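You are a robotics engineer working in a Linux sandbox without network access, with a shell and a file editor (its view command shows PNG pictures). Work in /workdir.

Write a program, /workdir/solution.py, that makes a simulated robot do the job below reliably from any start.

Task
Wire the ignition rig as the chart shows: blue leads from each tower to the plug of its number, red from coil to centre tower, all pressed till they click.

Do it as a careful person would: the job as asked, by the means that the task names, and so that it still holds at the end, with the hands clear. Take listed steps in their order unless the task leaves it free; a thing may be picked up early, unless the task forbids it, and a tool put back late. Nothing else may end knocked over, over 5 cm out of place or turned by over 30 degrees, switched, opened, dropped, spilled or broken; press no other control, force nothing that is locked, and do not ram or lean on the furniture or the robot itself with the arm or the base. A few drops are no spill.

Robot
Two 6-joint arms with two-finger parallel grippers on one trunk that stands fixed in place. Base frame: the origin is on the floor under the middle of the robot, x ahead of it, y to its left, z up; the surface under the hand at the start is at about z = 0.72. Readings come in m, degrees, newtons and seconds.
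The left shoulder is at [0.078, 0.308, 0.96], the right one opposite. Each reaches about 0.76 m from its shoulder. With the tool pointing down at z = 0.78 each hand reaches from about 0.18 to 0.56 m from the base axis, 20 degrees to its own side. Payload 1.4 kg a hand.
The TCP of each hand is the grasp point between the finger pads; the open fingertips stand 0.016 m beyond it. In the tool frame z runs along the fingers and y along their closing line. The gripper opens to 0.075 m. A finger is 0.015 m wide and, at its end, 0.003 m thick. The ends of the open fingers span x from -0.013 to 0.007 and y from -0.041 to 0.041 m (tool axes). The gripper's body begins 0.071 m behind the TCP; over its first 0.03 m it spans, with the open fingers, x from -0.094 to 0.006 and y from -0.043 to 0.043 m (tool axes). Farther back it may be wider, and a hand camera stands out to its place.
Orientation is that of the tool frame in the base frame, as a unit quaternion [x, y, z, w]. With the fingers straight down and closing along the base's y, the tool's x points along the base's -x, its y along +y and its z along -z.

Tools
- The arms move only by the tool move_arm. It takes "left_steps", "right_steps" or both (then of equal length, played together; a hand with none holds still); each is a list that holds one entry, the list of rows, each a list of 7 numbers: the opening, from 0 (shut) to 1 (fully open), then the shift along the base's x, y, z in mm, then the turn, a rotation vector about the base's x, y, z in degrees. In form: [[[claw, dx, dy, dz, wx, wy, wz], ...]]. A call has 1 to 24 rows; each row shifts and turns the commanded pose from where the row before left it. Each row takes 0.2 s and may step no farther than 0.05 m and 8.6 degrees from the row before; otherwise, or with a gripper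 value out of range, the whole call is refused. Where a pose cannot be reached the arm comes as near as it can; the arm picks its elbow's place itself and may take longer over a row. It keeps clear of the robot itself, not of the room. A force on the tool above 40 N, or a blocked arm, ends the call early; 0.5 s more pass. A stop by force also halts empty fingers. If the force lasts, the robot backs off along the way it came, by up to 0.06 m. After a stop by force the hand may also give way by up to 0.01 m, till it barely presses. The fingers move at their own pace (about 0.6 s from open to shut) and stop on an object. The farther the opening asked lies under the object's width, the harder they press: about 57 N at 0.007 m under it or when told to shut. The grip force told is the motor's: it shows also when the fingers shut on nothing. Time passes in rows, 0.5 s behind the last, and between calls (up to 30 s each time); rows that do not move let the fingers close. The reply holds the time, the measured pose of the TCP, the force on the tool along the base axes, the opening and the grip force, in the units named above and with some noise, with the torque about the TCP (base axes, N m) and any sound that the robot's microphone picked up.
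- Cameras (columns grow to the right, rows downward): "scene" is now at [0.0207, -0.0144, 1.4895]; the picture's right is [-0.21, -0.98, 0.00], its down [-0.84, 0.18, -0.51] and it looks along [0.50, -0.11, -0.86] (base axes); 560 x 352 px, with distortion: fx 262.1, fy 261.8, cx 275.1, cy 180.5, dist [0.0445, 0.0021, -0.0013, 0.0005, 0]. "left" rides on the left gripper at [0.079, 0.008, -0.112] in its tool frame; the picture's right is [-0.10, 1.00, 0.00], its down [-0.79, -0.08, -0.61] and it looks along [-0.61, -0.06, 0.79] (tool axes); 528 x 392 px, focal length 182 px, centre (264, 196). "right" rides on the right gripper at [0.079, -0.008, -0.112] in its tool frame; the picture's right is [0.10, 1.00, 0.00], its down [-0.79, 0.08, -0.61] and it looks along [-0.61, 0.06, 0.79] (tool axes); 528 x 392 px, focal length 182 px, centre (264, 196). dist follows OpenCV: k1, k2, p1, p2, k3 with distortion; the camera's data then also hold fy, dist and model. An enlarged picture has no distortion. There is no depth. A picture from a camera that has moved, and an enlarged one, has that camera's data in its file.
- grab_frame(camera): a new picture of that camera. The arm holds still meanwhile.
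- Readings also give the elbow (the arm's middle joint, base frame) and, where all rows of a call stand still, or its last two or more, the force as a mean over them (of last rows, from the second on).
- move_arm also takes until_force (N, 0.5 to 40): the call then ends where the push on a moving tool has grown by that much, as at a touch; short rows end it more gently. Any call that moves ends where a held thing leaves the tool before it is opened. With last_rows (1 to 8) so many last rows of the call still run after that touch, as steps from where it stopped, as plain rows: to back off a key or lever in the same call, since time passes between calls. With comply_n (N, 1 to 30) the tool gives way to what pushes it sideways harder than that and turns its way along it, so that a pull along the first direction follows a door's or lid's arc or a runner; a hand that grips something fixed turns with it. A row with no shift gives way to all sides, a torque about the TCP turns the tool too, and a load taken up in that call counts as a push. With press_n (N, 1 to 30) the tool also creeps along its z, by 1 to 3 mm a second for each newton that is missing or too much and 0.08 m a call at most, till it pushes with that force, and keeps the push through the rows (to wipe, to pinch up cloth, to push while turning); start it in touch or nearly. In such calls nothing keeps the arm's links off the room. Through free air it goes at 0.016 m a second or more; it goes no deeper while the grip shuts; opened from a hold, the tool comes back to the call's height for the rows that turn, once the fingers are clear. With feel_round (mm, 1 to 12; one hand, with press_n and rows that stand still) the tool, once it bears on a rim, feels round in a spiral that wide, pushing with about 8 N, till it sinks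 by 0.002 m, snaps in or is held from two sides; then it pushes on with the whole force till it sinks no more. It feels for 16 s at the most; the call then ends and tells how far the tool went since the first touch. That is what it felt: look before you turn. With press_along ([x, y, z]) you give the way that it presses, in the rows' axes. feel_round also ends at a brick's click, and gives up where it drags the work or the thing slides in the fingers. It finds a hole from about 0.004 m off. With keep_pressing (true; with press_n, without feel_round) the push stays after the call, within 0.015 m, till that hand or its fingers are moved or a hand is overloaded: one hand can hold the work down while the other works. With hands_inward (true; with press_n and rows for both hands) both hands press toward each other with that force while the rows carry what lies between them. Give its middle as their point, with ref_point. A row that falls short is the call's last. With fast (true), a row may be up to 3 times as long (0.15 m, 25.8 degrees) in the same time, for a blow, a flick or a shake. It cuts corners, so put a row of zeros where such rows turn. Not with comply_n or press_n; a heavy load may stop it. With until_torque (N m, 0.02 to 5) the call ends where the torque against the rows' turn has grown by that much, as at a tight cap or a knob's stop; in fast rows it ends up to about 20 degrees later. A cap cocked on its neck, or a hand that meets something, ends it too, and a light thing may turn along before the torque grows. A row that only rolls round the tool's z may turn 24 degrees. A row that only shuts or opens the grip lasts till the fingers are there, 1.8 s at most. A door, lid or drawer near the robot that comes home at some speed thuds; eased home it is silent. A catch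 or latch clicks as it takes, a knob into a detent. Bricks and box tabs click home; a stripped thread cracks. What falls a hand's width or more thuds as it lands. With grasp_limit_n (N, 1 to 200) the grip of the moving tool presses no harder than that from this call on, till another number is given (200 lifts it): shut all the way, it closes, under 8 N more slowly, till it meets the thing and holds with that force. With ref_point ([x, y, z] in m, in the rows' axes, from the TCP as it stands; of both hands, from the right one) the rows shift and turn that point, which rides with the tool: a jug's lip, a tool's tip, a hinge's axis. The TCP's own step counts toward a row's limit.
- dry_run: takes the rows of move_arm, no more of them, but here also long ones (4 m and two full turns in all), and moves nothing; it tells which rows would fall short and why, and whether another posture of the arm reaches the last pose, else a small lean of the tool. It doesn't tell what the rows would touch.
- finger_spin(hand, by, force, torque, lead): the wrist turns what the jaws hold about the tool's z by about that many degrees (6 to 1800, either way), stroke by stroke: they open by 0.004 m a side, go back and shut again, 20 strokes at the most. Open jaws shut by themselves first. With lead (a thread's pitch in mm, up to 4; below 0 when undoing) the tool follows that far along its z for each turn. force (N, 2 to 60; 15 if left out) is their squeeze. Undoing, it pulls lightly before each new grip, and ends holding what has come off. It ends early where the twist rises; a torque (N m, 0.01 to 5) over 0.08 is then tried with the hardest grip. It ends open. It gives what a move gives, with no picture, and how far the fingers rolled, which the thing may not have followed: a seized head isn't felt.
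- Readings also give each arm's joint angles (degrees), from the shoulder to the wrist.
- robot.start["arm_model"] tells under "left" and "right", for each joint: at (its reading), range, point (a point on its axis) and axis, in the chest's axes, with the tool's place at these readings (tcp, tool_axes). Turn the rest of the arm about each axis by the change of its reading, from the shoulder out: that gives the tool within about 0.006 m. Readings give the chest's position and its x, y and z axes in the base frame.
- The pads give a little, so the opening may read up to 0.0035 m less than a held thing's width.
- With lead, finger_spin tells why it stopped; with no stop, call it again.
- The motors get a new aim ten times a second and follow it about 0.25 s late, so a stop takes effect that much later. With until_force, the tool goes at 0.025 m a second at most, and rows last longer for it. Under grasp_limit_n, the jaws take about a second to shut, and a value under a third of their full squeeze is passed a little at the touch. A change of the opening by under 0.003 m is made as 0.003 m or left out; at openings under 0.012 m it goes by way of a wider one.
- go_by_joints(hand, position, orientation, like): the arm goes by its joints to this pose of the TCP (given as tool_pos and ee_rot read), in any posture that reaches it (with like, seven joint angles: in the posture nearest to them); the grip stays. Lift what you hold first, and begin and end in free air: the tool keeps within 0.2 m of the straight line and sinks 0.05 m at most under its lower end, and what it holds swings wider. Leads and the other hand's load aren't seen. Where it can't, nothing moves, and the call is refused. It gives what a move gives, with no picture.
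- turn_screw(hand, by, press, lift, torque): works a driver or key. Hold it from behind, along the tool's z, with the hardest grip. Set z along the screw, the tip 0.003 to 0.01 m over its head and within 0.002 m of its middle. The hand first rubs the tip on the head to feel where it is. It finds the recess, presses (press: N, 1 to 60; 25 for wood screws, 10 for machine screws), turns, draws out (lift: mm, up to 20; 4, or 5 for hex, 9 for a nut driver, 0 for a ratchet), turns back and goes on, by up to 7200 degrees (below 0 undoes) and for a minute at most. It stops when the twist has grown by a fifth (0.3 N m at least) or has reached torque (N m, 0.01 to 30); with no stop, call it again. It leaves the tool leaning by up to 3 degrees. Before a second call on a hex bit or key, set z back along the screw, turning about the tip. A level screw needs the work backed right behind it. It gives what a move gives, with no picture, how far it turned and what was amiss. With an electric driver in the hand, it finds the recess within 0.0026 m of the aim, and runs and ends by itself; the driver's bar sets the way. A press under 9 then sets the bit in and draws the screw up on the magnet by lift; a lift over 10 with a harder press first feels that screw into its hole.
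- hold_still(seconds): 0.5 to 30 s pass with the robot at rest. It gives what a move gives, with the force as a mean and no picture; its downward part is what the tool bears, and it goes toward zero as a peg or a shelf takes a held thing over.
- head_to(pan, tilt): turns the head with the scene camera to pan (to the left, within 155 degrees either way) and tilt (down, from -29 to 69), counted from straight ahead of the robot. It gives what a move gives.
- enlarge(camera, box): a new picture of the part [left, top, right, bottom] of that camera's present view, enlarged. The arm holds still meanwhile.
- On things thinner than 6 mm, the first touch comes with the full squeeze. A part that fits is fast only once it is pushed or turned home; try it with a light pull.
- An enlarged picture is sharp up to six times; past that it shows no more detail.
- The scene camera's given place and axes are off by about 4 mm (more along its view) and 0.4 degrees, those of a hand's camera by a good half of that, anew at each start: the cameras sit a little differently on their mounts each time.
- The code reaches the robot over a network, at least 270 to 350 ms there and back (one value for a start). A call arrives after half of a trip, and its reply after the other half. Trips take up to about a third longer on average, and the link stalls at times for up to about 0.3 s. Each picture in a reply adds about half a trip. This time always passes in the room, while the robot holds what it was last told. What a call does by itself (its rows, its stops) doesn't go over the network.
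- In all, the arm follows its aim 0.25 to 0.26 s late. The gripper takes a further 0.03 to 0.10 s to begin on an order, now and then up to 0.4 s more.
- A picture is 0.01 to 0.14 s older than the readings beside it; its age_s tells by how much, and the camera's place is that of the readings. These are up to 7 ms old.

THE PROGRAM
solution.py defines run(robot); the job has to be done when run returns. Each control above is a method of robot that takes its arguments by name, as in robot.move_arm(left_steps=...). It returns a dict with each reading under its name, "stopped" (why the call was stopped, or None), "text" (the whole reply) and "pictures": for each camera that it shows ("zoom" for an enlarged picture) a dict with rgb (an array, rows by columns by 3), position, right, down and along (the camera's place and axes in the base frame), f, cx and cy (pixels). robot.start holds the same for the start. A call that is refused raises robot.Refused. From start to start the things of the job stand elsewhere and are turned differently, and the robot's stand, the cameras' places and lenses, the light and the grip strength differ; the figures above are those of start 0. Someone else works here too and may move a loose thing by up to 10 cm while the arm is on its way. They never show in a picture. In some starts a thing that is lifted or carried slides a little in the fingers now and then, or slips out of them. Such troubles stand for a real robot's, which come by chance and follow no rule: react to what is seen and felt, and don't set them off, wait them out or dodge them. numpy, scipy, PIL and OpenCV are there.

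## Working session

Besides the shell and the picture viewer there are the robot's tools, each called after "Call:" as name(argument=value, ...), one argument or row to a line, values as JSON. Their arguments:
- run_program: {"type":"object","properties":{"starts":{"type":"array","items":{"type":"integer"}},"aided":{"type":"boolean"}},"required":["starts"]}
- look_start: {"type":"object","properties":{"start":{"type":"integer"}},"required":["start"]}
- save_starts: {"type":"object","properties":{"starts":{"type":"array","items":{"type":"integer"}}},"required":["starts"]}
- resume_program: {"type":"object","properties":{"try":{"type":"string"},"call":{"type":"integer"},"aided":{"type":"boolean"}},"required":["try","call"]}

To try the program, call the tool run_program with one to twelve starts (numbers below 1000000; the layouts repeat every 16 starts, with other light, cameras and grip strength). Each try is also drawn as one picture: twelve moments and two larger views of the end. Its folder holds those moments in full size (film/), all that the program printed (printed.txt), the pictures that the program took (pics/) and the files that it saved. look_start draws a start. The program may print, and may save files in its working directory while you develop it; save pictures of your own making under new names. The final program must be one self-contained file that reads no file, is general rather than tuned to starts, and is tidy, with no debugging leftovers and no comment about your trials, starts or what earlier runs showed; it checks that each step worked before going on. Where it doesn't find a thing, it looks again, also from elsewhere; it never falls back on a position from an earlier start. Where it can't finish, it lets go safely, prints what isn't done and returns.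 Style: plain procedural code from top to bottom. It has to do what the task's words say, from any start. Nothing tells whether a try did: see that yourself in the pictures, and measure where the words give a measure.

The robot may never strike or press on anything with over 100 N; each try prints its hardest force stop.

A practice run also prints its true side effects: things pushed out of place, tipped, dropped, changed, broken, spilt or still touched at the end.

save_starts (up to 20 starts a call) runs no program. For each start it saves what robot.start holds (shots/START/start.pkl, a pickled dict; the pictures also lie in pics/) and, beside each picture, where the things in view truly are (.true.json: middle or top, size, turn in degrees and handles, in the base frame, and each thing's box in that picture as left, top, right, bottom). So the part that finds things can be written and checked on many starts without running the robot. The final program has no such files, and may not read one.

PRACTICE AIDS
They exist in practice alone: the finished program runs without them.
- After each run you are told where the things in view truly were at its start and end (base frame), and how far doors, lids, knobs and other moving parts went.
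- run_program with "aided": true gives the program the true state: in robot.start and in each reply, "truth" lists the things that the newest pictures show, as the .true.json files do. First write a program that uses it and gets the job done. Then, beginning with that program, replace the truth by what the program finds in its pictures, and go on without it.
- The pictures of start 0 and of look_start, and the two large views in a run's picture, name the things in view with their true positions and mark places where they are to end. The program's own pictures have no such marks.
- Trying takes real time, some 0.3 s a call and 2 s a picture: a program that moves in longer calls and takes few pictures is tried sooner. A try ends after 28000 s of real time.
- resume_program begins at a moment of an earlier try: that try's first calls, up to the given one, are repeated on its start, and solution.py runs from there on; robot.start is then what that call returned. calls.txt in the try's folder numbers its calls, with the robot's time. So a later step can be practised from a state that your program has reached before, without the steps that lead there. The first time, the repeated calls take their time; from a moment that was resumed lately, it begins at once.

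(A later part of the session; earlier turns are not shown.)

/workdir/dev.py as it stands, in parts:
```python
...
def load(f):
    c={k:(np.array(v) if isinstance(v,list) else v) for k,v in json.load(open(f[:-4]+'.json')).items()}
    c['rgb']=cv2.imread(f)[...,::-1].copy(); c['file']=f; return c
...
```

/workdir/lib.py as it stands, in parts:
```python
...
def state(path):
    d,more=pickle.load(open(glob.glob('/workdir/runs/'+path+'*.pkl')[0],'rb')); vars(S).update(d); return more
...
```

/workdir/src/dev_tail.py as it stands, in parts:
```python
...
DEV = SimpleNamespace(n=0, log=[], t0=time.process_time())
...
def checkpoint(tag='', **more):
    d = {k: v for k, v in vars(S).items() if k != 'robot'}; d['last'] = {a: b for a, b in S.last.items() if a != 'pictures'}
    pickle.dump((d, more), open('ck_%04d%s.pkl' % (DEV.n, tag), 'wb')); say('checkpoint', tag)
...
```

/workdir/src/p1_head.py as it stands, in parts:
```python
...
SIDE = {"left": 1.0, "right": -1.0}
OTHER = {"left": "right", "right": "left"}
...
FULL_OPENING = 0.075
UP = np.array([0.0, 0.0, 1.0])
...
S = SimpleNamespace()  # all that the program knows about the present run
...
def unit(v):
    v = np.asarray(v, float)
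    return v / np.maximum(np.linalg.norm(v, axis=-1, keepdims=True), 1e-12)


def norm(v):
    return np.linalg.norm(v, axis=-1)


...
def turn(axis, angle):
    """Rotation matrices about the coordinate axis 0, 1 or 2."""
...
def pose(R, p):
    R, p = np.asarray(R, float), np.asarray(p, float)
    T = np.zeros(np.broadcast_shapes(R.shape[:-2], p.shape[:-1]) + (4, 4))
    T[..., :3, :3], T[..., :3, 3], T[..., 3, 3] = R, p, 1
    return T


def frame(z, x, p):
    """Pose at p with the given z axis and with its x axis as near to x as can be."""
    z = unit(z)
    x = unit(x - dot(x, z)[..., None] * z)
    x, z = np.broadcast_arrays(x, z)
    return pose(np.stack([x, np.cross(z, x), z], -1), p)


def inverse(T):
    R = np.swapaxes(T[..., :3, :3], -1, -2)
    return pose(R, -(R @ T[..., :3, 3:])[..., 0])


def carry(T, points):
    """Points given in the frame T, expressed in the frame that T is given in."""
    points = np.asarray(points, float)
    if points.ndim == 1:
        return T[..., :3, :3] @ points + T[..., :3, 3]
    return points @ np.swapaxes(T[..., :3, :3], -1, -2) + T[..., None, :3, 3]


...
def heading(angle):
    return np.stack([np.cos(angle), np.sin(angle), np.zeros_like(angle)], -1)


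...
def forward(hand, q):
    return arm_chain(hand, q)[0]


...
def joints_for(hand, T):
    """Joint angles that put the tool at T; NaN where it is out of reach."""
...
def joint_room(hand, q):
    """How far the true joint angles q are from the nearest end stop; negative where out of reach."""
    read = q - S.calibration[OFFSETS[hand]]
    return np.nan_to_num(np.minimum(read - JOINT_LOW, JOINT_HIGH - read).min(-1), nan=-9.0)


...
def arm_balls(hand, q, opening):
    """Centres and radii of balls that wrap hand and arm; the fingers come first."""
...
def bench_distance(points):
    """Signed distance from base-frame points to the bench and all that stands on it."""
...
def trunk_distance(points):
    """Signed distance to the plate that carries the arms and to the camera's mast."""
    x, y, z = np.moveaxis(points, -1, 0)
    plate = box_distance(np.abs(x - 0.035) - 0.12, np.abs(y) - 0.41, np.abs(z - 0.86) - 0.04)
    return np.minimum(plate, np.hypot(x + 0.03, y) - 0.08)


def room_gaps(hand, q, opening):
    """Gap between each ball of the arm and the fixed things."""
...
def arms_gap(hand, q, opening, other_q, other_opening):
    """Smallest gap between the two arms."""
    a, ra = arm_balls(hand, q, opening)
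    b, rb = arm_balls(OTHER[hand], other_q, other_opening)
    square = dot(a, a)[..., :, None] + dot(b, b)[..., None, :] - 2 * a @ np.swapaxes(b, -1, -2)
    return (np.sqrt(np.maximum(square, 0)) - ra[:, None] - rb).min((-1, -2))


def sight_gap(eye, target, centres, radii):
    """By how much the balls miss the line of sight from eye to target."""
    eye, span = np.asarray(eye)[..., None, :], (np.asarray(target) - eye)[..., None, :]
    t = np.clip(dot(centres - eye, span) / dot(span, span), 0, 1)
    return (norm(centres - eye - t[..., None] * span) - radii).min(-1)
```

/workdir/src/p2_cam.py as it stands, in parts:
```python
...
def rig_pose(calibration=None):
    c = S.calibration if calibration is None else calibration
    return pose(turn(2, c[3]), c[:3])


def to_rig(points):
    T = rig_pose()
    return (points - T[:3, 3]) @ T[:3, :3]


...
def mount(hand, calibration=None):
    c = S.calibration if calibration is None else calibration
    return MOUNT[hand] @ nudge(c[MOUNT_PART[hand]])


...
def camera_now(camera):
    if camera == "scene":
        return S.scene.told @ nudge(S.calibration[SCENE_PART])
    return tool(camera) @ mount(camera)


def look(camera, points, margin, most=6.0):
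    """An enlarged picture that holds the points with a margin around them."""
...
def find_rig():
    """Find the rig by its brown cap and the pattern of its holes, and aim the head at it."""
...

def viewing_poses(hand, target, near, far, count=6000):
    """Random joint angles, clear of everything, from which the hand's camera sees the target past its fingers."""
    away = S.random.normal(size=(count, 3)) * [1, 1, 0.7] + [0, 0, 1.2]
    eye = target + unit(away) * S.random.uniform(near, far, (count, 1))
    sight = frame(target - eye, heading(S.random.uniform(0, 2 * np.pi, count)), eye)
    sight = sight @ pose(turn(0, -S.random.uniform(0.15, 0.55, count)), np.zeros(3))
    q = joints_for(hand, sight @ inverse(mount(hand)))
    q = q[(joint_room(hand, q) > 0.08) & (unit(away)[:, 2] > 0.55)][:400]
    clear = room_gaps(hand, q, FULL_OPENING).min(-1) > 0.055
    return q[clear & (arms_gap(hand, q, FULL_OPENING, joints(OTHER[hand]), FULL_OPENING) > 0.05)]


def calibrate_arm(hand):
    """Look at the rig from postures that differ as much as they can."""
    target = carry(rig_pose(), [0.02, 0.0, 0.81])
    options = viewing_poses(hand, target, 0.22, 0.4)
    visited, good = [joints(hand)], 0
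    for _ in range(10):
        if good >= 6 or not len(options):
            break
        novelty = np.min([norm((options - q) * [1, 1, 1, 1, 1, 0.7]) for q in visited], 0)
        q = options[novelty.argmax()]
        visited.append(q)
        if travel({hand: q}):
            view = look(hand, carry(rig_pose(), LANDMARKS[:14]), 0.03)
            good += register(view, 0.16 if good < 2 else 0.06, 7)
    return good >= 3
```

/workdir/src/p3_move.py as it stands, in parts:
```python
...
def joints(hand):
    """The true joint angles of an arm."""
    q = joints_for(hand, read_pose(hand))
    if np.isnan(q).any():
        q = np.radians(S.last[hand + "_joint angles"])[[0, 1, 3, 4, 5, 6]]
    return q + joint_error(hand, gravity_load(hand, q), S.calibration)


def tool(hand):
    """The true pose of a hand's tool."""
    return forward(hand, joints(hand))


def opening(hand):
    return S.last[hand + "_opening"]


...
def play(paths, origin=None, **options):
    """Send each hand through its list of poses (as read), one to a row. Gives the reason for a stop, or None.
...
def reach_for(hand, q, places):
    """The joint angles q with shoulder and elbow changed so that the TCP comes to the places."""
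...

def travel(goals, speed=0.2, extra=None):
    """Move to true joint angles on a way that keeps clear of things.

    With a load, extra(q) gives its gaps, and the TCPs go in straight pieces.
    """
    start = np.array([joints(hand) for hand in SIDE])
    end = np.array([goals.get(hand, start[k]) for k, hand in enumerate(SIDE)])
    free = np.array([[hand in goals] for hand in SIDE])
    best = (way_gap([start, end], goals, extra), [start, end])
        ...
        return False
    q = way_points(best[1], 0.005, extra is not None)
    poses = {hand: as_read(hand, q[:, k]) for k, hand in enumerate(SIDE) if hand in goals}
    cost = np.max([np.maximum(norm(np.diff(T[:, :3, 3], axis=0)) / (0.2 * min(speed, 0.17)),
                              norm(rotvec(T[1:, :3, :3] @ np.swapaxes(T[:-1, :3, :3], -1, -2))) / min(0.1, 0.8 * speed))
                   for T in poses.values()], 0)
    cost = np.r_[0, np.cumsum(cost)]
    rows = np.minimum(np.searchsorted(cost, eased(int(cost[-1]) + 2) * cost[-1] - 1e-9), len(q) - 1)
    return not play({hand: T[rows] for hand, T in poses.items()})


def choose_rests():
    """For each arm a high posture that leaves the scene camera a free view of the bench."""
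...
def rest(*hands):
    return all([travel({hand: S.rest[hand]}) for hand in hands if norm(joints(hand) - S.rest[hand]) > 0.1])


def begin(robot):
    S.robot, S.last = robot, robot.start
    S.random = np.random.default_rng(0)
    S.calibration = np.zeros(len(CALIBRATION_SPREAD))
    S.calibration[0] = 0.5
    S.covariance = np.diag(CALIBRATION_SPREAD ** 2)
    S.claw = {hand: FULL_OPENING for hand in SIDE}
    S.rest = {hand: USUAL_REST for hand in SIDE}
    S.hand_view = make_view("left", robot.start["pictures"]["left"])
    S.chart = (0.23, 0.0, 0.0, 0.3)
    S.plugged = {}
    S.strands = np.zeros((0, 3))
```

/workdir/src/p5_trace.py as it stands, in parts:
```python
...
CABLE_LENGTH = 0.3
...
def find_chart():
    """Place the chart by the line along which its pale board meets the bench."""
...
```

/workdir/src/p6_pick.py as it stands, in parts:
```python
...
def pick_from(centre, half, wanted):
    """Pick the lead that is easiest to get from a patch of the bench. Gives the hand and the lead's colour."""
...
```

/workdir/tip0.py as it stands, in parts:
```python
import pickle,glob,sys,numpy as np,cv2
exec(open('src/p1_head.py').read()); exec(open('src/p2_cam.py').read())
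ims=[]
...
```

```bash
cd /workdir && cat src/p5_trace.py src/p6_pick.py src/p7_plan.py
```

```text
# ---------------------------------------------------------------- seeing cables

CABLE_RADIUS = 0.003
CABLE_LENGTH = 0.3
STEP = 0.006
BENDS = np.array([(0.0, 0.0)] + [(bend, 2 * np.pi * k / count) for bend, count in ((0.11, 6), (0.24, 9), (0.42, 11), (0.65, 12))
                                 for k in range(count)])


def find_chart():
    """Place the chart by the line along which its pale board meets the bench."""
    xs, ys = np.arange(0.17, 0.42, 0.002), np.arange(-0.32, 0.32, 0.004)
    ground = carry(rig_pose(), np.stack(np.broadcast_arrays(xs, ys[:, None], TABLE_Z), -1).reshape(-1, 3))
    view = look("scene", ground[::40], 0.01)
    r, g, b = np.moveaxis(sample(view.rgb.astype(np.float32), project(view, ground)).reshape(len(ys), -1, 3) + 1, -1, 0)
    warmth = r / b / np.median((r / b)[:, :25])
    pale = ((warmth > 1.15) & (warmth < 1.7) & (g > np.median(g[:, :25]))).astype(float)
    edge = ndimage.correlate1d(pale, np.r_[[-1.0] * 5, [0.5] * 10] / 5, 1, origin=-2)
    feet = np.c_[xs[edge.argmax(1)], ys][edge.max(1) > 0.75]
    best = feet[:0]
    for yaw in np.arange(-0.4, 0.4, 0.01):
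        ahead = feet @ [np.cos(yaw), np.sin(yaw)]
        for level in ahead[::6]:
            on_line = feet[np.abs(ahead - level) < 0.004]
            if len(on_line) > len(best):
                best = on_line
    if len(best) >= 35:
        slope, x = np.polyfit(best[:, 1], best[:, 0], 1)
        y = (best[0, 1] + best[-1, 1]) / 2
        S.chart = (x + slope * y, y, -np.arctan(slope), max(0.22, 0.44 - (best[-1, 1] - y)))


def ridge(view, colour):
    """Distance in pixels to the edge of the cable's colour, positive inside it; and where dark things may hide it."""
    mask = (colours(view)[colour] > 0.5).astype(np.uint8)
    distance = cv2.distanceTransform(mask, cv2.DIST_L2, 5) - cv2.distanceTransform(1 - mask, cv2.DIST_L2, 5)
    distance = cv2.GaussianBlur(np.clip(distance, -60, 60), (0, 0), 0.6)
    hidden = (colours(view)["dark"] > 1.3) | (colours(view)["red" if colour == "blue" else "blue"] > 0.5)
    return np.dstack([distance, hidden & (mask == 0)]).astype(np.float32)


def cable_score(views, ridges, points):
    """How well the pictures agree that the points lie on the middle of a cable (at most 1)."""
    total = 0.0
    for view, image in zip(views, ridges):
        got = sample(image, project(view, points), np.nan)
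        value = np.clip(got[..., 0] * depth(view, points) / view.f / CABLE_RADIUS + 0.15, -1.3, 1)
        total = total + np.nan_to_num(value * (1 - got[..., 1]) - 0.1 * got[..., 1], nan=-0.1)
    return total / len(views)


def crest_rays(view, image, heights, most):
    """Points at the given heights on the rays through the middle of the cables in a picture."""
    distance = image[..., 0] * (1 - image[..., 1])
    pixels = np.argwhere((distance > 0.8) & (distance >= cv2.dilate(distance, np.ones((3, 3))) - 0.2))[:, ::-1]
    return np.stack([at_height(view, pixels[::len(pixels) // most + 1], z) for z in heights], 1)


def align_views(views):
    """Shift each picture's camera a little, so that all agree on the cables that the first one shows."""
    heights = TABLE_Z + CABLE_RADIUS + np.arange(0, 0.04, 0.0015)
    ridges = [np.maximum(ridge(view, "blue"), ridge(view, "red")) * np.float32([1, 0]) for view in views]
    points = crest_rays(views[0], ridges[0], heights, 250)
    if len(points) < 20:
        return
    grid = np.array([(x, y, 0) for x in range(-7, 8) for y in range(-7, 8) if x * x + y * y < 55]) * 0.0013
    scores = [cable_score([view], [image], points - grid[:, None, None]).clip(-0.3) for view, image in zip(views[1:], ridges[1:])]
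    chosen = np.zeros((len(scores),) + points.shape[:2])
    raised = 0.25 * np.minimum((heights - heights[0]) / 0.006, 1)
    shifts = {}
    for _ in range(3):
        for k in np.argsort([view.slack for view in views[1:]]):
            fit = (scores[k] + chosen.sum(0) - chosen[k] - raised).max(2).mean(1)
            shifts[k] = (fit - 0.012 * (norm(grid) / views[k + 1].slack) ** 2).argmax()
            chosen[k] = scores[k][shifts[k]]
    for k, index in shifts.items():
        views[k + 1].T = shifted(views[k + 1].T, grid[index])


def follow(views, ridges, start, directions, length):
    """Follow a cable from a point by a beam search. Gives the points of its middle line."""
    places = np.tile(start, (len(directions), 1))
    fan = heading(BENDS[:, 1]) * np.sin(BENDS[:, :1]) + np.cos(BENDS[:, :1]) * UP
    gains, trail, best = np.zeros(len(places)), [], (0.0, -1)
    for step in range(int(length / STEP)):
        ways = fan @ np.swapaxes(frame(directions, np.roll(directions, 1, 1) * [1, -2, 3] + 0.01, places)[:, :3, :3], 1, 2)
        ahead = places[:, None] + STEP * ways
        gain = cable_score(views, ridges, ahead) - 0.25 - 1.3 * BENDS[:, 0] ** 2
        gain = (gains[:, None] + gain - 150 * np.maximum(TABLE_Z + 0.001 - ahead[..., 2], 0)).ravel()
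        ahead, ways = ahead.reshape(-1, 3), ways.reshape(-1, 3)
        order = np.argsort(-gain)[:900]
        cells = np.floor(ahead[order] / 0.0016) @ [1, 1e3, 1e6] + np.floor(ways[order] / 0.35) @ [1e9, 1e10, 1e11]
        kept = order[np.sort(np.unique(cells, return_index=True)[1])[:110]]
        places, directions, gains = ahead[kept], ways[kept], gain[kept]
        trail.append((places, kept // len(BENDS)))
        best = max(best, (gains[0], step))
        if gains[0] < best[0] - 2.0:
            break
    points, index = [], 0
    for places, parents in trail[:best[1] + 1][::-1]:
        points.append(places[index])
        index = parents[index]
    return np.array([start] + points[::-1])


def explain(views, ridges, line, radius=CABLE_RADIUS + 0.001):
    """Mark a traced cable in the pictures as something that may hide other cables."""
    for view, image in zip(views, ridges):
        known = np.zeros(image.shape[:2], np.uint8)
        for point in denser(line):
            if depth(view, point) > 0.03:
                centre = tuple(int(16 * u) for u in project(view, point).clip(-999, 999))
                cv2.circle(known, centre, int(16 * radius * view.f / depth(view, point)), 1, -1, shift=4)
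        image[..., 1] = np.maximum(image[..., 1], known * (image[..., 0] > -1))


def trace_cables(views, colour, top=0.92):
    """The middle lines of all cables of one colour that the pictures show."""
    ridges = [ridge(view, colour) for view in views]
    heights = np.arange(TABLE_Z, top, 0.0015)
    rays_ = np.vstack([crest_rays(view, image, heights, 300) for view, image in zip(views[:3], ridges)])
    if not len(rays_):
        return []
    seeds = rays_[np.arange(len(rays_)), cable_score(views, ridges, rays_).argmax(1)]
    seeds = seeds[bench_distance(seeds) > np.where(seeds[:, 2] > 0.75, 0.001, -0.003)]
    lines, longest = [], CABLE_LENGTH + 0.02
    for _ in range(30):
        score = cable_score(views, ridges, seeds)
        if not len(seeds) or score.max() < 0.4:
            break
        support = np.exp(-(norm(seeds[:, None] - seeds) / 0.03) ** 2) @ (score > 0.4)
        seed = seeds[(score * np.minimum(support, 12)).argmax()]
        line = follow(views, ridges, seed, spread_directions(30), longest)
        for _ in range(2):
            if len(line) > 4:
                line = follow(views, ridges, line[-1], unit(line[-3:-2] - line[-1]), longest)
        seeds = seeds[norm(seeds - seed) > 0.008]
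        if len(line) >= 6 and np.median(bench_distance(line)) > -0.002:
            line[1:-1] = (line[:-2] + 2 * line[1:-1] + line[2:]) / 4
            lines.append(line)
            explain(views, ridges, line)
    return lines


def denser(line):
    at = np.arange(0, len(line) - 0.9, 0.25)
    return np.stack([np.interp(at, np.arange(len(line)), c) for c in line.T], -1)


def survey(hand, centre, half):
    """Pictures of a patch of the bench from the scene camera and from several places of a hand's camera."""
    corners = centre + np.array([[x, y, z] for x in (-1, 1) for y in (-1, 1) for z in (0, 1)]) * np.r_[half, 0.04]
    views = [look("scene", corners, 0.01)]
    register(views[0], 0.01, 6)
    options = viewing_poses(hand, centre, 0.27, 0.36)
    eyes = unit((forward(hand, options) @ mount(hand))[:, :3, 3] - centre)
    visited = [unit(views[0].T[:3, 3] - centre)]
    for _ in range(7):
        if len(views) == 5 or not len(options):
            break
        novelty = np.min([norm(eyes - eye) for eye in visited], 0).clip(max=0.6)
        k = (novelty + 0.6 * eyes[:, 2] - 0.1 * norm(options - joints(hand))).argmax()
        visited.append(eyes[k])
        if travel({hand: options[k]}):
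            views.append(look(hand, corners, 0.0))
            register(views[-1], 0.035, 5)
    align_views(views)
    return views


# ---------------------------------------------------------------- picking a lead up by its cable

PICK_OPENING = 0.018
FINGERTIPS = np.array([[x, y * (PICK_OPENING / 2 + 0.001), 0.016] for x in (-0.007, 0.005) for y in (-1, 1)])


def backed(T, distance):
    """The tool's pose drawn back along its fingers."""
    return shifted(T, -np.asarray(distance)[..., None] * T[..., :3, 2])


def holds_cable(hand):
    return 0.0025 < opening(hand) < 0.0075


def pinch_poses(line):
    """Ways to pinch a cable, as tool poses, their places on the line and their costs."""
    k, sign, tilt, lean = (a.ravel() for a in np.meshgrid(
        np.arange(2, len(line) - 2), (1, -1), np.radians([-20, 0, 15, 30, 42]), np.radians([-36, -18, 0, 18, 36])))
    along = unit(line[k + 2] - line[k - 2])
    T = frame(-UP, sign[:, None] * along, line[k]) @ pose(turn(0, lean) @ turn(1, -tilt), np.zeros(3))
    T = T @ pose(np.eye(3), [0.001, 0, -0.007])
    sunk = np.maximum(-0.0035 - bench_distance(carry(T, FINGERTIPS)).min(-1), 0) / -T[:, 2, 2]
    from_end = STEP * np.minimum(k, len(line) - 1 - k)
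    cost = 0.6 * tilt ** 2 + 2.2 * lean ** 2 + 3 * along[:, 2] ** 2 + 60 * sunk + 200 * np.maximum(0.11 - from_end, 0) ** 2
    good = (sunk < 0.0085) & (np.abs(along[:, 2]) < 0.75)
    return backed(T, sunk)[good], k[good], cost[good]


def best_pinch(line, others, hands):
    """The cheapest way to pinch a cable without meeting the others: its cost, the hand and the pose."""
    T, k, cost = pinch_poses(line)
    ends = np.vstack([[l[e] + 0.02 * unit(l[e] - l[n]) for e, n in ((0, 2), (-1, -3))] for l in [line] + others])
    cost = cost + 60 * np.maximum(0.04 - norm(line[k, None] - ends).min(1), 0)
    points = np.vstack([line] + others)
    local = carry(inverse(T), points)
    near = box_distance(np.abs(local[..., 0] + 0.002) - 0.008, np.abs(local[..., 1]) - PICK_OPENING / 2 - 0.003, local[..., 2] - 0.016)
    near[:, :len(line)][np.abs(np.arange(len(line)) - k[:, None]) < 8] = 1
    cost = cost + 250 * np.maximum(0.012 - near.min(1), 0)
    cost = cost + 1.5 * sum(norm(line[k] - place) < 0.025 for place in S.missed)
    best = (np.inf, None, None)
    for hand in hands:
        q, above = joints_for(hand, T), joints_for(hand, backed(T, 0.055))
        room = np.minimum(np.minimum(joint_room(hand, q), joint_room(hand, above)), q[:, 2] - 0.4)
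        index = np.flatnonzero(room > 0.05)
        total = cost[index] + 2 * np.maximum(0.25 - room[index], 0)
        index, total = index[np.argsort(total)[:400]], np.sort(total)[:400]
        if len(index):
            gaps = room_gaps(hand, q[index], PICK_OPENING)
            body, fingers = gaps[:, 2 * len(FINGER_BALLS):].min(1), gaps[:, :2 * len(FINGER_BALLS)].min(1)
            total = total + 60 * np.maximum(0.025 - body, 0) + 99 * ((body < 0.008) | (fingers < -0.006))
            total = total + 40 * np.maximum(0.015 - strand_gap(hand, q[index], PICK_OPENING), 0)
            if total.min() < best[0]:
                best = (total.min(), hand, T[index[total.argmin()]])
    return best


def times_covered(line, others):
    """How many other cables lie across this one."""
    count = 0
    for other in others:
        apart = denser(other)[:, None] - line
        crossing = norm(apart[..., :2]) < 0.005
        count += crossing.any() and apart[crossing][:, 2].max() > 0.003
    return count


def is_plugged(line):
    tails = [carry(B, TAIL_END) for B in S.plugged.values()]
    if any(norm(line - tail).min() < 0.015 for tail in tails):
        return True
    return len(S.strands) > 0 and np.mean(cKDTree(S.strands).query(line)[0] < 0.006) > 0.5


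def lift_by_cable(hand, T, lines, colour):
    """Pinch the cable at the tool's pose T, after a close look at where it lies now, and lift it."""
    S.claw[hand] = PICK_OPENING
    if not travel({hand: joints_for(hand, backed(T, 0.055))}):
        return False
    glide({hand: backed(T, 0.035)})
    settle(hand, backed(T, 0.035), tolerance=0.002)
    points = np.vstack(lines)
    points = points[norm(points - T[:3, 3]) < 0.04]
    view = look(hand, points, 0.02)
    steps = np.arange(-0.01, 0.0101, 0.001)
    shifts = (steps[:, None, None] * T[:3, 1] + steps[::2, None] * T[:3, 0]).reshape(-1, 3)
    score = cable_score([view], [ridge(view, colour)], points + shifts[:, None]).clip(-0.2).mean(1)
    k = (score - 2000 * dot(shifts, shifts)).argmax()
    if score[k] < 0.3:
        return False
    T = shifted(T, shifts[k] * [1, 1, 0])
    settle(hand, backed(T, 0.02), tolerance=0.0015)
    glide({hand: T}, 0.04)
    set_grip(hand, 0.0)
    if holds_cable(hand):
        glide({hand: shifted(T, 0.03 * UP)}, 0.04)
    if holds_cable(hand):
        return True
    S.missed.append(T[:3, 3])
    set_grip(hand, PICK_OPENING)
    glide({hand: backed(T, 0.055)})
    return False


def pick_from(centre, half, wanted):
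    """Pick the lead that is easiest to get from a patch of the bench. Gives the hand and the lead's colour."""
    looker = min(SIDE, key=lambda hand: norm(centre[:2] - [0.06, 0.3 * SIDE[hand]]))
    views = survey(looker, centre, half)
    found = [(colour, line) for colour in ("blue", "red") for line in trace_cables(views, colour)]
    options = []
    for colour, line in found:
        if colour in wanted and len(line) > (10 if colour == "blue" else 22) and not is_plugged(line):
            others = [other for _, other in found if other is not line]
            cost, hand, T = best_pinch(line, others, SIDE)
            cost += 1.5 * times_covered(line, others) + 8 * max(0.27 - STEP * len(line), 0) + wanted[colour]
            options.append((cost, len(options), hand, T, colour))
    keep('pick', views, found, options)
    if not options or min(options)[0] > 50:
        return None
    _, _, hand, T, colour = min(options)
    rest(OTHER[hand])
    if lift_by_cable(hand, T, [line for c, line in found if c == colour], colour):
        return hand, colour
    return None


# ---------------------------------------------------------------- planning how the boots go in
# A grip is the tool's pose in the frame of the boot whose tail it holds.

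GRIP_POINT = np.array([-0.0165, 0.0, -0.0045])
RELEASE_OPENING = 0.02
STIFFNESS = np.array([300.0, 300.0, 300.0, 11.0, 10.0, 9.0])  # of the joints, N m per radian
HEADINGS = np.radians(np.arange(-180, 180, 10))
LEANS, TILTS = (a.ravel() for a in np.meshgrid(np.radians(np.arange(-60, 61, 10)), np.radians([-20, -10, 0, 10, 20, 30])))
GRIPS = pose(turn(0, LEANS) @ turn(1, -TILTS), GRIP_POINT) @ pose(np.eye(3), [0.001, 0.0, -0.006])


def seated(name, tail_heading):
    """Pose of a boot that is home in a socket."""
    return frame(-UP, -heading(np.asarray(tail_heading, float)), socket_place(name) + BARREL_BASE * UP)


def yielding(hand, q, point):
    """How far the joints must be aimed beyond q for each newton that a point of the tool is to push down with."""
    T = forward(hand, q[..., None, :] + 1e-4 * np.eye(7, 6))
    height = dot(T[..., 2, :3], point[..., None, :]) + T[..., 2, 3]
    return (height[..., 6:] - height[..., :6]) / 1e-4 / STIFFNESS


def seating_costs(hand, name, grips):
    """For each grip and heading of the tail, how awkward it is for the hand to press a boot into a socket."""
    boots = seated(name, HEADINGS)
    T = boots @ grips[:, None]
    q = joints_for(hand, T)
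    pressing = q + 25 * yielding(hand, q, carry(inverse(grips), PIN_TIP)[:, None])
    room = np.minimum(joint_room(hand, q), joint_room(hand, joints_for(hand, shifted(T, 0.04 * UP))))
    room = np.minimum(np.minimum(room, joint_room(hand, pressing) + 0.05), np.nan_to_num(q[..., 2]) - 0.38)
    tail_gap = bench_distance(carry(boots, TAIL_END - np.outer([0, 0.012, 0.025], [1, 0, 0]))).min(1)
    good = (room > 0.06) & (tail_gap > 0.006)
    cost = np.full(room.shape, 99.0)
    if good.any():
        gaps = room_gaps(hand, q[good], RELEASE_OPENING)
        body, fingers = gaps[:, 2 * len(FINGER_BALLS):].min(1), gaps[:, :2 * len(FINGER_BALLS)].min(1)
        strut = unit(carry(T[good], -TCP_FROM_WRIST - [0, 0, 0.04]) - socket_place(name))
        cost[good] = (12 * np.maximum(0.3 - room[good], 0) ** 2 + 2.5 * (1 - strut[:, 2])
                      + 100 * np.maximum(0.025 - body, 0) + 250 * np.maximum(0.004 - fingers, 0)
                      + 99 * ((body < 0.006) | (fingers < -0.002))
                      + 25 * np.maximum(0.008 - strand_gap(hand, q[good], RELEASE_OPENING), 0))
    return cost + 100 * np.maximum(0.014 - tail_gap, 0)


def loop_shapes(names):
    """For each pair of tail headings, the curve that a lead's cable would roughly take, seen from above."""
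    ways = heading(HEADINGS)[:, :2]
    a, b = (socket_place(name)[:2] - TAIL_END[0] * ways for name in names)
    t = np.linspace(0, 1, 25)[:, None]
    chord = (1 - t) ** 2 * (1 + 2 * t) * a[:, None, None] + t ** 2 * (3 - 2 * t) * b[:, None]
    bulge = t * (1 - t) ** 2 * ways[:, None, None] + t ** 2 * (1 - t) * ways[:, None]
    size = np.full(chord.shape[:2] + (1, 1), 0.3)
    for _ in range(8):
        length = norm(np.diff(chord + size * bulge, axis=2)).sum(2)
        size = np.clip(size + 1.5 * (0.87 * CABLE_LENGTH - length)[..., None, None], 0.05, 1.2)
    return chord + size * bulge


def loop_costs(names):
    """For each pair of tail headings, how sharply the cable bends and how near it comes to free sockets."""
    curves = loop_shapes(names)
    steps = np.diff(curves, axis=2)
    bends = np.arccos(np.clip(dot(unit(steps[:, :, 1:]), unit(steps[:, :, :-1])), -1, 1))
    cost = 0.004 * np.minimum(bends ** 2 / np.maximum(norm(steps[:, :, 1:]), 0.008), 150).sum(2)
    for name in SOCKETS:
        if name not in S.plugged:
            part = {names[0]: slice(8, None), names[1]: slice(-8)}.get(name, slice(None))
            nearest = norm(curves[:, :, part] - socket_place(name)[:2]).min(2)
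            cost = cost + (0.8 if name in ("coil", "centre tower") else 2.0) * np.exp(-(nearest / 0.028) ** 2)
    return cost


def make_plan(names):
    """Costs of all the ways to put in one lead, with the better of the two ways to share its sockets out."""
    plans = []
    for pair in (names, names[::-1]):
        plan = SimpleNamespace(socket=dict(zip(SIDE, pair)), loop=loop_costs(pair), grip={})
        plan.seating = {hand: seating_costs(hand, plan.socket[hand], GRIPS) for hand in SIDE}
        crossed = socket_place(pair[1])[1] - socket_place(pair[0])[1]
        plan.cost = heading_costs(plan).min() + 20 * max(crossed, 0)
        plans.append(plan)
    return min(plans, key=lambda plan: plan.cost)


def heading_costs(plan):
    """Cost of each pair of tail headings (left, right), for the grips taken so far and else the best ones."""
    left, right = (seating_costs(hand, plan.socket[hand], plan.grip[hand][None])[0] if hand in plan.grip
                   else plan.seating[hand].min(0) for hand in SIDE)
    return plan.loop + left[:, None] + right


def grip_costs(plan, hand):
    """Cost of the best way to go on after each of the grips."""
    plan.grip.pop(hand, None)
    others = heading_costs(plan).min(1 if hand == "left" else 0) - plan.seating[hand].min(0)
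    cost = (plan.seating[hand] + others).min(1).reshape(len(set(TILTS)), -1)
    return (0.5 * cost + 0.5 * ndimage.uniform_filter(np.minimum(cost, cost.min() + 5), 3, mode="nearest")).ravel() + TILTS ** 2
```

```bash
cd /workdir && cat src/dev_tail.py src/e6.py src/e8.py src/e9.py; cat lib.py; cat t12.py; cat mk.sh; cat t9.py
```

```text
# ================= development only
import pickle, os, time, sys, glob
np.set_printoptions(precision=4, suppress=True, linewidth=200)
_call = call
DEV = SimpleNamespace(n=0, log=[], t0=time.process_time())
def call(name, **arguments):
    r = _call(name, **arguments); DEV.n += 1
    DEV.log.append((DEV.n, name, arguments, {a: b for a, b in r.items() if a != 'pictures'}))
    if r.get('stopped'): print('   [%d] STOP %s' % (DEV.n, r['stopped']))
    known = ('left', 'right', 'time_s', 'chest', 'head', 'stopped', 'text', 'pictures', 'truth')
    extra = {a: b for a, b in r.items() if not a.startswith(known + ('stops so',)) and 'times' not in a and a != 'taken'}
    if extra: print('   [%d] %s' % (DEV.n, extra))
    return r
def say(*a):
    print('[%d %.0fs cpu%.0f]' % (DEV.n, S.last['time_s'], time.process_time() - DEV.t0), *a, flush=True)
def checkpoint(tag='', **more):
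    d = {k: v for k, v in vars(S).items() if k != 'robot'}; d['last'] = {a: b for a, b in S.last.items() if a != 'pictures'}
    pickle.dump((d, more), open('ck_%04d%s.pkl' % (DEV.n, tag), 'wb')); say('checkpoint', tag)
def restore(robot, path):
    d, more = pickle.load(open(glob.glob('/workdir/runs/' + path + '*.pkl')[0], 'rb')); vars(S).update(d); S.robot = robot
    DEV.n = int(path.split('ck_')[1][:4])
    return more
def keep(tag, *things):
    pickle.dump(things, open('keep_%04d_%s.pkl' % (DEV.n, tag), 'wb'))
def savelog(): pickle.dump(DEV.log, open('log.pkl', 'wb'))
def run(robot):
    begin(robot)
    travel({h: rest_joints(h) for h in SIDE})
    say(find_rig(), S.calibration[:4]); find_chart(); say(np.round(S.chart, 3))
    for h in SIDE:
        say(calibrate_arm(h)); travel({h: rest_joints(h)})
    checkpoint()
    for y in (0.25, -0.25):
        c = carry(rig_pose(), [0.07, y, 0.725])
        h = min(SIDE, key=lambda h: norm(c[:2] - [0.06, 0.3 * SIDE[h]]))
        S.claw[h] = 0.0
        V = survey(h, c, [0.2, 0.15])
        for v in V: vars(v).pop('colours', None)
        keep('survey', V, S.calibration, S.chart); say([v.slack for v in V])
        travel({h: rest_joints(h)})
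def F(h): return np.array(S.last.get(h + '_mean force', S.last[h + '_force']))
def tail_grip(lean, tilt):
    """tool pose in boot frame"""
    R = turn(0, lean) @ turn(1, -tilt)
    return pose(R, np.array([-0.0165, 0, -0.0045]) - R @ [-0.001, 0, 0.007])
def in_hand(h, guess):
    B = tool(h) @ guess
    v = look(h, carry(B, np.array([PIN_TIP, TAIL_END, -PIN_TIP / 2])), 0.012)
    B, sh = fit_boot([v], 'blue', B, np.r_[[0.002] * 3, [0.12] * 3], np.r_[[0.002] * 3, [0.3] * 3])
    keep('hand', v, B)
    G = inverse(tool(h)) @ B
    d = inverse(guess) @ G
    say('in hand', sh, d[:3, 3] * 1000, np.degrees(rotvec(d[:3, :3])))
    return G
def run(robot):
    restore(robot, '012_start1/ck_0052')
    h = 'left'
    hole = carry(rig_pose(), [-.109, .187, .742])
    B = frame(-UP, -heading(np.array(0.0)), hole + 0.012 * UP)
    S.claw[h] = 0.03
    G = tail_grip(np.radians(LEAN), 0.0); T = B @ G; print(T)
    T0 = T @ pose(np.eye(3), [0, 0, -0.05])
    print(travel({h: joints_for(h, T0)})); settle(h, T0)
    v = look(h, B[:3, 3], 0.04); B2, sh = fit_boot([v], 'blue', B, np.r_[[0.002] * 3, [0.15] * 3], np.r_[0.003, 0.003, 0.002, [0.2] * 3]); keep('hand', v, B2)
    say(sh, (B2 - B)[:3, 3] * 1000, np.degrees(rotvec(B[:3, :3].T @ B2[:3, :3])))
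    T = B2 @ G; glide({h: T}, 0.05); settle(h, T)
    set_grip(h, 0.0); say('grip', opening(h), S.last[h + '_grasp_force'], F(h))
    H = in_hand(h, inverse(G))
    glide({h: shifted(T, [0, 0, 0.085])}, 0.05)
    H = in_hand(h, H)
    p = socket_place('plug 6')
    B = frame(-UP, -heading(np.array(0.0)), p + (0.028 + 0.006) * UP)
    T = B @ inverse(H); glide({h: T}, 0.05); settle(h, T)
    v = look(h, carry(rig_pose(), LANDMARKS[:14]), 0.02); print(register(v))
    err = v.T @ inverse(camera_now(h)); p = carry(inverse(err), socket_place('plug 6')); say('err', (p - socket_place('plug 6')) * 1000)
    B = frame(-UP, -heading(np.array(0.0)), p + (0.028 + 0.004) * UP)
    T = B @ inverse(H); glide({h: T}, 0.05); settle(h, T, carry(H, PIN_TIP), 0.0005)
    look(h, p + [0, 0, 0.015], 0.03); look('scene', p + [0, 0, 0.015], 0.03)
    checkpoint(H=H, p=p)
    def tip(): return (carry(tool(h) @ H, PIN_TIP) - p) * 1000
    say('tip', tip(), F(h))
    for f in (3, 6, 10, 15, 20, 28):
        stay(h, 8, press_n=f, press_along=[0, 0, -1]); say('press', f, tip(), F(h), opening(h)); H = in_hand(h, H); say('tip', tip())
        if 'heard' in S.last: break
    checkpoint(H=H, p=p)
    for f in (2, 2):
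        stay(h, 8, press_n=f, press_along=[0, 0, -1]); say('ease', f, tip(), F(h), opening(h))
    set_grip(h, 0.025); say('open', tip(), F(h))
    glide({h: tool(h) @ pose(np.eye(3), [0, 0, -0.05])}); look(h, p + [0, 0, 0.015], 0.03)
    savelog()
LEAN = 40
def F(h): return np.array(S.last.get(h + '_mean force', S.last[h + '_force']))
def tail_grip(lean, tilt):
    """tool pose in boot frame"""
    R = turn(0, lean) @ turn(1, -tilt)
    return pose(R, np.array([-0.0165, 0, -0.0045]) - R @ [-0.001, 0, 0.007])
def in_hand(h, guess):
    B = tool(h) @ guess
    v = look(h, carry(B, np.array([PIN_TIP, TAIL_END, -PIN_TIP / 2])), 0.012)
    B, sh = fit_boot([v], 'blue', B, np.r_[[0.002] * 3, [0.12] * 3], np.r_[[0.002] * 3, [0.3] * 3])
    keep('hand', v, B)
    G = inverse(tool(h)) @ B
    d = inverse(guess) @ G
    say('in hand', sh, d[:3, 3] * 1000, np.degrees(rotvec(d[:3, :3])))
    return G

STIFFNESS = np.array([300, 300, 300, 11, 10, 9])
def loaded_aim(hand, T, point, force):
    q = joints_for(hand, T)
    height = carry(forward(hand, q + 1e-4 * np.eye(7, 6)), point)[:, 2]
    return forward(hand, q - force * (height[:6] - height[6]) / 1e-4 / STIFFNESS)
def run(robot):
    m = restore(robot, '013_start1/ck_0077'); H, p = m['H'], m['p']; h = 'left'
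    def tip(): return (carry(tool(h) @ H, PIN_TIP) - p) * 1000
    def extra(): return [l for l in S.last['text'].split('\n') if not l.startswith(('left', 'right', 'chest', 'head p', 'time'))]
    R0 = read_pose(h)[:3, :3]; point = carry(H, PIN_TIP)
    say(tip())
    stay(h, 12, press_along=[0, 0, -1], press_n=9, feel_round=4); say(tip(), F(h))
    look(h, p + 0.01 * UP, 0.025)
    aim = read_pose(h)
    for f in (6, 10, 10, 14, 14, 18, 22, 26, 30, 34, 0):
        if f and 'heard' in S.last: continue
        goal = loaded_aim(h, pose(R0, carry(read_pose(h), point) - R0 @ point), point, f)
        n = 2 + int(norm(rotvec(goal[:3, :3] @ aim[:3, :3].T)) / 0.05)
        play({h: list(between(aim, goal, np.arange(1, n + 1) / n)) + [goal] * 3}, aim); aim = goal
        say('push', f, tip(), F(h), np.degrees(rotvec(read_pose(h)[:3, :3] @ R0.T)))
    look(h, p + 0.01 * UP, 0.025)
    checkpoint(H=H, p=p)
    set_grip(h, 0.025); say('open', tip(), F(h))
    glide({h: tool(h) @ pose(np.eye(3), [0, 0, -0.05])}); look(h, p + [0, 0, 0.015], 0.03)
import pickle,glob,json,sys,time,os
for _f in sorted(glob.glob('/workdir/src/p[1-9]_*.py')): exec(compile(open(_f).read(),_f,'exec'))
np.set_printoptions(precision=4,suppress=True,linewidth=200)
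def state(path):
    d,more=pickle.load(open(glob.glob('/workdir/runs/'+path+'*.pkl')[0],'rb')); vars(S).update(d); return more
def pic(f,cam):
    f=glob.glob('/workdir/runs/'+f+'*.png')[0]
    c=json.load(open(f[:-4]+'.json')); c['rgb']=cv2.imread(f)[...,::-1].copy(); return make_view(cam,c)
def draw_boot(view,T,k=2,half=0.04,size=400,im=None):
    pts,nr,sh=boot_outline(unit(T[:3,3]-view.T[:3,3])@T[:3,:3])
    c=project(view,T[:3,3]); k=size/(2*half*view.f/depth(view,T[:3,3]))
    M=np.array([[k,0,size/2-k*c[0]],[0,k,size/2-k*c[1]]])
    im=cv2.warpAffine(view.rgb,M,(size,size),flags=cv2.INTER_CUBIC)
    im=(255*(im/255.)**0.7).astype(np.uint8)
    for p,cl in zip(project(view,carry(T,pts[sh])),OUTLINE_COLOUR[sh]):
        u=M@np.r_[p,1]; cv2.circle(im,(int(u[0]*8),int(u[1]*8)),9,[(0,255,0),(255,0,255),(255,255,0)][cl],-1,cv2.LINE_AA,3)
    return im
def sheet(ims,cols,out='/workdir/v/a.png',labels=None):
    h=max(i.shape[0] for i in ims); w=max(i.shape[1] for i in ims); rows=-(-len(ims)//cols)
    M=np.zeros((rows*h,cols*w,3),np.uint8)
    for n,i in enumerate(ims):
        i=i.copy()
        if labels: cv2.putText(i,str(labels[n]),(3,14),0,0.45,(255,255,0),1,cv2.LINE_AA)
        M[n//cols*h:n//cols*h+i.shape[0],n%cols*w:n%cols*w+i.shape[1]]=i
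    cv2.imwrite(out,M[...,::-1])
PAL=[(255,255,0),(0,255,0),(255,0,255),(0,255,255),(255,128,0),(255,255,255),(128,255,128),(255,128,128),(0,0,0)]
def draw_lines(view,lines):
    im=view.rgb.copy()
    for n,l in enumerate(lines):
        u=project(view,l); cv2.polylines(im,[(u*8).astype(np.int32)],False,PAL[n%9],1,cv2.LINE_AA,3)
        for e in (0,-1): cv2.circle(im,tuple(u[e].astype(int)),3,PAL[n%9],1)
        cv2.putText(im,'%d'%(len(l)*6-6),tuple(u[len(u)//2].astype(int)+3),0,0.4,PAL[n%9],1,cv2.LINE_AA)
    return im
from lib import *
state('012_start0/ck_'); S.calibration[10:]=0
ims=[]
order=[int(c) for c in sys.argv[1]]
for rig in [(.424,-.084,0,0),(.374,-.13,0,0),(.47,-.18,0,0),(.39,.206,0,.785)]:
    S.calibration[:4]=rig; S.plugged={}; print(rig)
    im=np.full((500,500,3),40,np.uint8)
    px=lambda p:(250-to_rig(np.c_[p[...,:2].reshape(-1,2),np.zeros(p[...,0].size)])[:,1::-1]*1000).astype(np.int32)
    for n in SOCKETS: cv2.circle(im,tuple(px(socket_place(n))[0]),8,(255,255,255),1)
    for k in order:
        names=('coil','centre tower') if k==0 else ('tower %d'%k,'plug %d'%k)
        t=time.time(); p=make_plan(names); c=heading_costs(p); i,j=np.unravel_index(c.argmin(),c.shape)
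        o=[]
        for h,a in zip(SIDE,(i,j)):
            g=grip_costs(p,h); b=g.argmin(); o.append('%s %s psi %d lean %d tilt %d seat %.1f n %d'%(h[0],p.socket[h],np.degrees(HEADINGS[a]).round(),np.degrees(LEANS[b]).round(),np.degrees(TILTS[b]).round(),p.seating[h][:,a].min(),(g<g.min()+.7).sum()))
        print('  ',k,'%.1f loop %.1f'%(p.cost,p.loop[i,j]),o,'%.1fs'%(time.time()-t))
        cur=loop_shapes(list(p.socket.values()))[i,j]
        cur=np.vstack([socket_place(p.socket['left'])[:2],cur,socket_place(p.socket['right'])[:2]])
        cv2.polylines(im,[px(cur)],False,PAL[k],2,cv2.LINE_AA)
        for h,a in zip(SIDE,(i,j)): S.plugged[p.socket[h]]=seated(p.socket[h],HEADINGS[a])
    ims.append(im)
sheet(ims,4)
#!/bin/bash
cd /workdir; cat "$@" > solution.py
from lib import *
r=sys.argv[1]
ims=[];lab=[]
for f in sorted(glob.glob(f'runs/{r}/keep*hand.pkl')):
    v,B=pickle.load(open(f,'rb')); ims.append(draw_boot(v,B,size=330)); lab.append(f[-13:-9])
for n in sys.argv[2:]:
    f=glob.glob(f'runs/{r}/pics/{int(n):03d}_*.png')[0]; ims.append(cv2.resize(cv2.imread(f)[...,::-1],None,fx=.6,fy=.6)); lab.append(n)
sheet(ims,5,labels=lab)
```

View /workdir/start0/pics/000_scene.png

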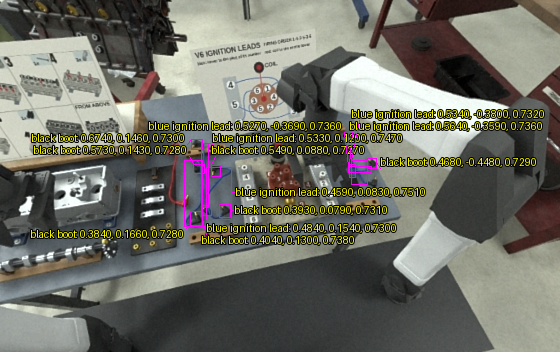

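```bash
cd /workdir && python3 - <<'E'
import re
s=open('src/p2_cam.py').read()
a=s.index('def viewing_poses'); b=s.index('def calibrate_arm')
s=s[:a]+'''def viewing_poses(hand, target, near, far, rise=(0.55, 1.0), count=6000):
    """Random joint angles, clear of everything, from which the hand's camera sees the target past its fingers."""
    up = S.random.uniform(*rise, (count, 1))
    away = heading(S.random.uniform(0, 2 * np.pi, count)) * np.sqrt(1 - up * up) + up * UP
    eye = target + away * S.random.uniform(near, far, (count, 1))
    sight = frame(-away, S.random.normal(size=(count, 3)), eye)
    sight = sight @ pose(turn(0, -S.random.uniform(0.15, 0.55, count)), np.zeros(3))
    q = joints_for(hand, sight @ inverse(mount(hand)))
    q = q[joint_room(hand, q) > 0.08][:400]
    clear = room_gaps(hand, q, FULL_OPENING).min(-1) > 0.055
    return q[clear & (arms_gap(hand, q, FULL_OPENING, joints(OTHER[hand]), FULL_OPENING) > 0.05)]


'''+s[b:]
open('src/p2_cam.py','w').write(s)
s=open('src/p3_move.py').read()
s=s.replace("    S.plugged = {}\n","    S.plugged = {}\n    S.held = {}\n    S.missed = []\n")
s=s.replace('''def travel(goals, speed=0.2, extra=None):''','''def travel(goals, speed=0.2, extra=None, **options):''')
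s=s.replace('''    return not play({hand: T[rows] for hand, T in poses.items()})''','''    return not play({hand: T[rows] for hand, T in poses.items()}, **options)''')
open('src/p3_move.py','w').write(s)
s=open('src/dev_tail.py').read()
s+='''def auto(robot):
    for f in sorted(glob.glob('/workdir/runs/*/ck_*.pkl'), reverse=True):
        d, more = pickle.load(open(f, 'rb'))
        if abs(d['last']['time_s'] - robot.start['time_s']) < 3 and all(np.allclose(d['last'][h + '_tool_pos'], robot.start[h + '_tool_pos'], atol=6e-4) for h in SIDE):
            vars(S).update(d); S.robot = robot; DEV.n = int(f.split('ck_')[1][:4]); print('restored', f)
            return more
    raise RuntimeError('no checkpoint')
def keep(tag, *things):
    def strip(x):
        if isinstance(x, (list, tuple)): return type(x)(strip(y) for y in x)
        if isinstance(x, SimpleNamespace): return SimpleNamespace(**{k: v for k, v in vars(x).items() if k != 'colours'})
        return x
    st = {k: v for k, v in vars(S).items() if k not in ('robot', 'scene', 'hand_view')}; st['last'] = {a: b for a, b in S.last.items() if a != 'pictures'}
    pickle.dump((strip(things), st), open('keep_%04d_%s.pkl' % (DEV.n, tag), 'wb'))
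def F(h): return np.array(S.last.get(h + '_mean force', S.last[h + '_force']))
'''
s=s.replace('''def keep(tag, *things):
    pickle.dump(things, open('keep_%04d_%s.pkl' % (DEV.n, tag), 'wb'))
''','')
open('src/dev_tail.py','w').write(s)
s=open('lib.py').read()
s+='''def kept(f):
    things,st=pickle.load(open(f,'rb')); vars(S).update(st); return things
def keep(*a): pass
def say(*a): print(*a)
'''
open('lib.py','w').write(s)
E
cat > src/p8_air.py <<'E'


# ---------------------------------------------------------------- taking the boots of a hanging lead

TAKE_OPENING = 0.04
HANG = CABLE_LENGTH + 0.02


def hang_line(holder, q):
    """Top and bottom of the space in which a lead may hang from a hand."""
    top = forward(holder, q)[..., :3, 3]
    return top, top - HANG * UP


def hanging(holder):
    """The gaps that a lead hanging from a hand needs on a way."""
    def gaps(q):
        top, bottom = hang_line(holder, q[holder])
        return (np.minimum(bench_distance(bottom), trunk_distance(bottom)) - 0.04,
                sight_gap(top, bottom, *arm_balls(OTHER[holder], q[OTHER[holder]], FULL_OPENING)) - 0.09)
    return gaps


def off_table(points):
    """How much nearer to the table's edges or the chart the points are than a falling lead should be."""
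    x, y, _ = np.moveaxis(to_rig(points), -1, 0)
    return np.maximum(np.abs(x - 0.04) - 0.07, 0) + np.maximum(np.abs(y - 0.05) - 0.23, 0)


def hoist(hand):
    """Draw a pinched lead up, as straight as the arm allows, until it hangs free."""
    now, place = joints(hand), tool(hand)[:3, 3]
    q = now + S.random.normal(0, 0.4, (300, 6)) * [0, 0, 0, 1, 0.5, 0.5]
    tops = np.r_[place[:2], 1.08] + S.random.normal(0, 0.03, (300, 3)) * [1, 1, 0]
    q = reach_for(hand, q - [0, 0.4, 0.1, 0, 0, 0], tops)
    tops = forward(hand, q)[:, :3, 3]
    cost = (8 * norm(tops - np.r_[place[:2], 1.08]) + 4 * off_table(tops) + 0.3 * norm(q - now)
            + 20 * np.maximum(0.15 - np.minimum(joint_room(hand, q), q[:, 2] - 0.35), 0)
            + 50 * np.maximum(0.04 - room_gaps(hand, q, 0.0).min(-1), 0))
    return travel({hand: q[cost.argmin()]}, 0.07, lambda q: ())


def holding_cost(hand, T, q):
    """How poor a place and posture are for holding a lead up."""
    return 10 * off_table(T[:, :3, 3]) + 15 * np.maximum(0.2 - np.minimum(joint_room(hand, q), np.nan_to_num(q[:, 2]) - 0.35), 0)


def present(hand, variety):
    """Hold a lead high between the arms, with the fingers' narrow side toward the other hand."""
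    s, count = SIDE[hand], 3000
    usual = np.array([0.42, 0.03, 1.28, -0.75 * s, -0.3, -1.2 * s])
    usual = usual + variety * S.random.normal(size=6) * [0.02, 0.02, 0.0, 0.4, 0.2, 0.4]
    change = S.random.normal(size=(count, 6)) * [0.04, 0.04, 0.01, 0.15, 0.15, 0.15]
    p = usual + change
    T = pose(turn(2, p[:, 3]) @ turn(1, np.pi / 2 - p[:, 4]) @ turn(2, -p[:, 5]), p[:, :3])
    q = joints_for(hand, T)
    cost = holding_cost(hand, T, q) + norm(change * [3, 3, 15, 1, 1, 1]) ** 2
    return travel({hand: q[cost.argmin()]}, 0.12, hanging(hand))


def views_of_lead(holder, count):
    """Pictures of a hanging lead from the free hand's camera, at places far apart, and from the scene camera."""
    hand = OTHER[holder]
    top, bottom = hang_line(holder, joints(holder))
    middle = top - (0.22 if holder in S.held else 0.14) * UP
    ends = middle + np.outer([-0.1, 0.1], UP)
    options = viewing_poses(hand, middle, 0.3, 0.38, (-0.25, 0.5), 12000)
    options = options[sight_gap(top, bottom, *arm_balls(hand, options, FULL_OPENING)) > 0.14]
    eyes = unit((forward(hand, options) @ mount(hand))[:, :3, 3] - middle)
    visited, views = [unit(camera_now("scene")[:3, 3] - middle)], []
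    for _ in range(count + 2):
        if len(views) == count or not len(options):
            break
        novelty = np.min([norm(eyes - eye) for eye in visited], 0).clip(max=0.8)
        k = (novelty - 0.1 * norm(options - joints(hand))).argmax()
        visited.append(eyes[k])
        if travel({hand: options[k]}, extra=hanging(holder)):
            views.append(look(hand, ends, 0.08))
    return [look("scene", ends, 0.1)] + views
E
cat > src/e10.py <<'E'
def run(robot):
    begin(robot)
    rest(*SIDE)
    say(find_rig(), S.calibration[:4]); find_chart(); say(np.round(S.chart, 3))
    choose_rests()
    for h in SIDE:
        say(calibrate_arm(h)); rest(h)
    checkpoint()
    y = 0.25 if int(S.last['time_s'] * 10) % 2 else -0.25
    for _ in range(3):
        got = pick_from(carry(rig_pose(), [0.07, y, 0.725]), [0.2, 0.15], {'blue': 0, 'red': 0})
        say('pick', y, got)
        if got: break
    else: return
    h, colour = got
    say('hoist', hoist(h), opening(h), tool(h)[:3, 3]); look('scene', tool(h)[:3, 3] - 0.12 * UP, 0.2)
    say('present', present(h, 0), opening(h), tool(h)[:3, 3], np.degrees(joints(h)).round())
    V = views_of_lead(h, 3); keep('air', V, h, colour)
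    checkpoint(h=h, colour=colour)
E
./mk.sh src/p[1-9]_*.py src/dev_tail.py src/e10.py; cat > t13.py <<'E'
from lib import *
state('012_start0/ck_'); S.held={}
import lib
for h in SIDE:
    s=SIDE[h]; p=np.array([0.42, 0.03, 1.28, -0.75 * s, -0.3, -1.2 * s])
    T = pose(turn(2, p[3]) @ turn(1, np.pi / 2 - p[4]) @ turn(2, -p[5]), p[:3]); print(T, np.degrees(joints_for(h,T)))
E
python3 t13.py
```

```text
[[ 0.557   0.4485  0.699   0.42  ]
 [ 0.755   0.0774 -0.6512  0.03  ]
 [-0.3462  0.8904 -0.2955  1.28  ]
 [ 0.      0.      0.      1.    ]] [ 41.6389  -1.2124  70.6276  37.7779  88.7266 -69.1489]
[[ 0.557  -0.4485  0.699   0.42  ]
 [-0.755   0.0774  0.6512  0.03  ]
 [-0.3462 -0.8904 -0.2955  1.28  ]
 [ 0.      0.      0.      1.    ]] [ 49.3027   8.586   59.9951  38.7068  96.0471 -66.8771]
```

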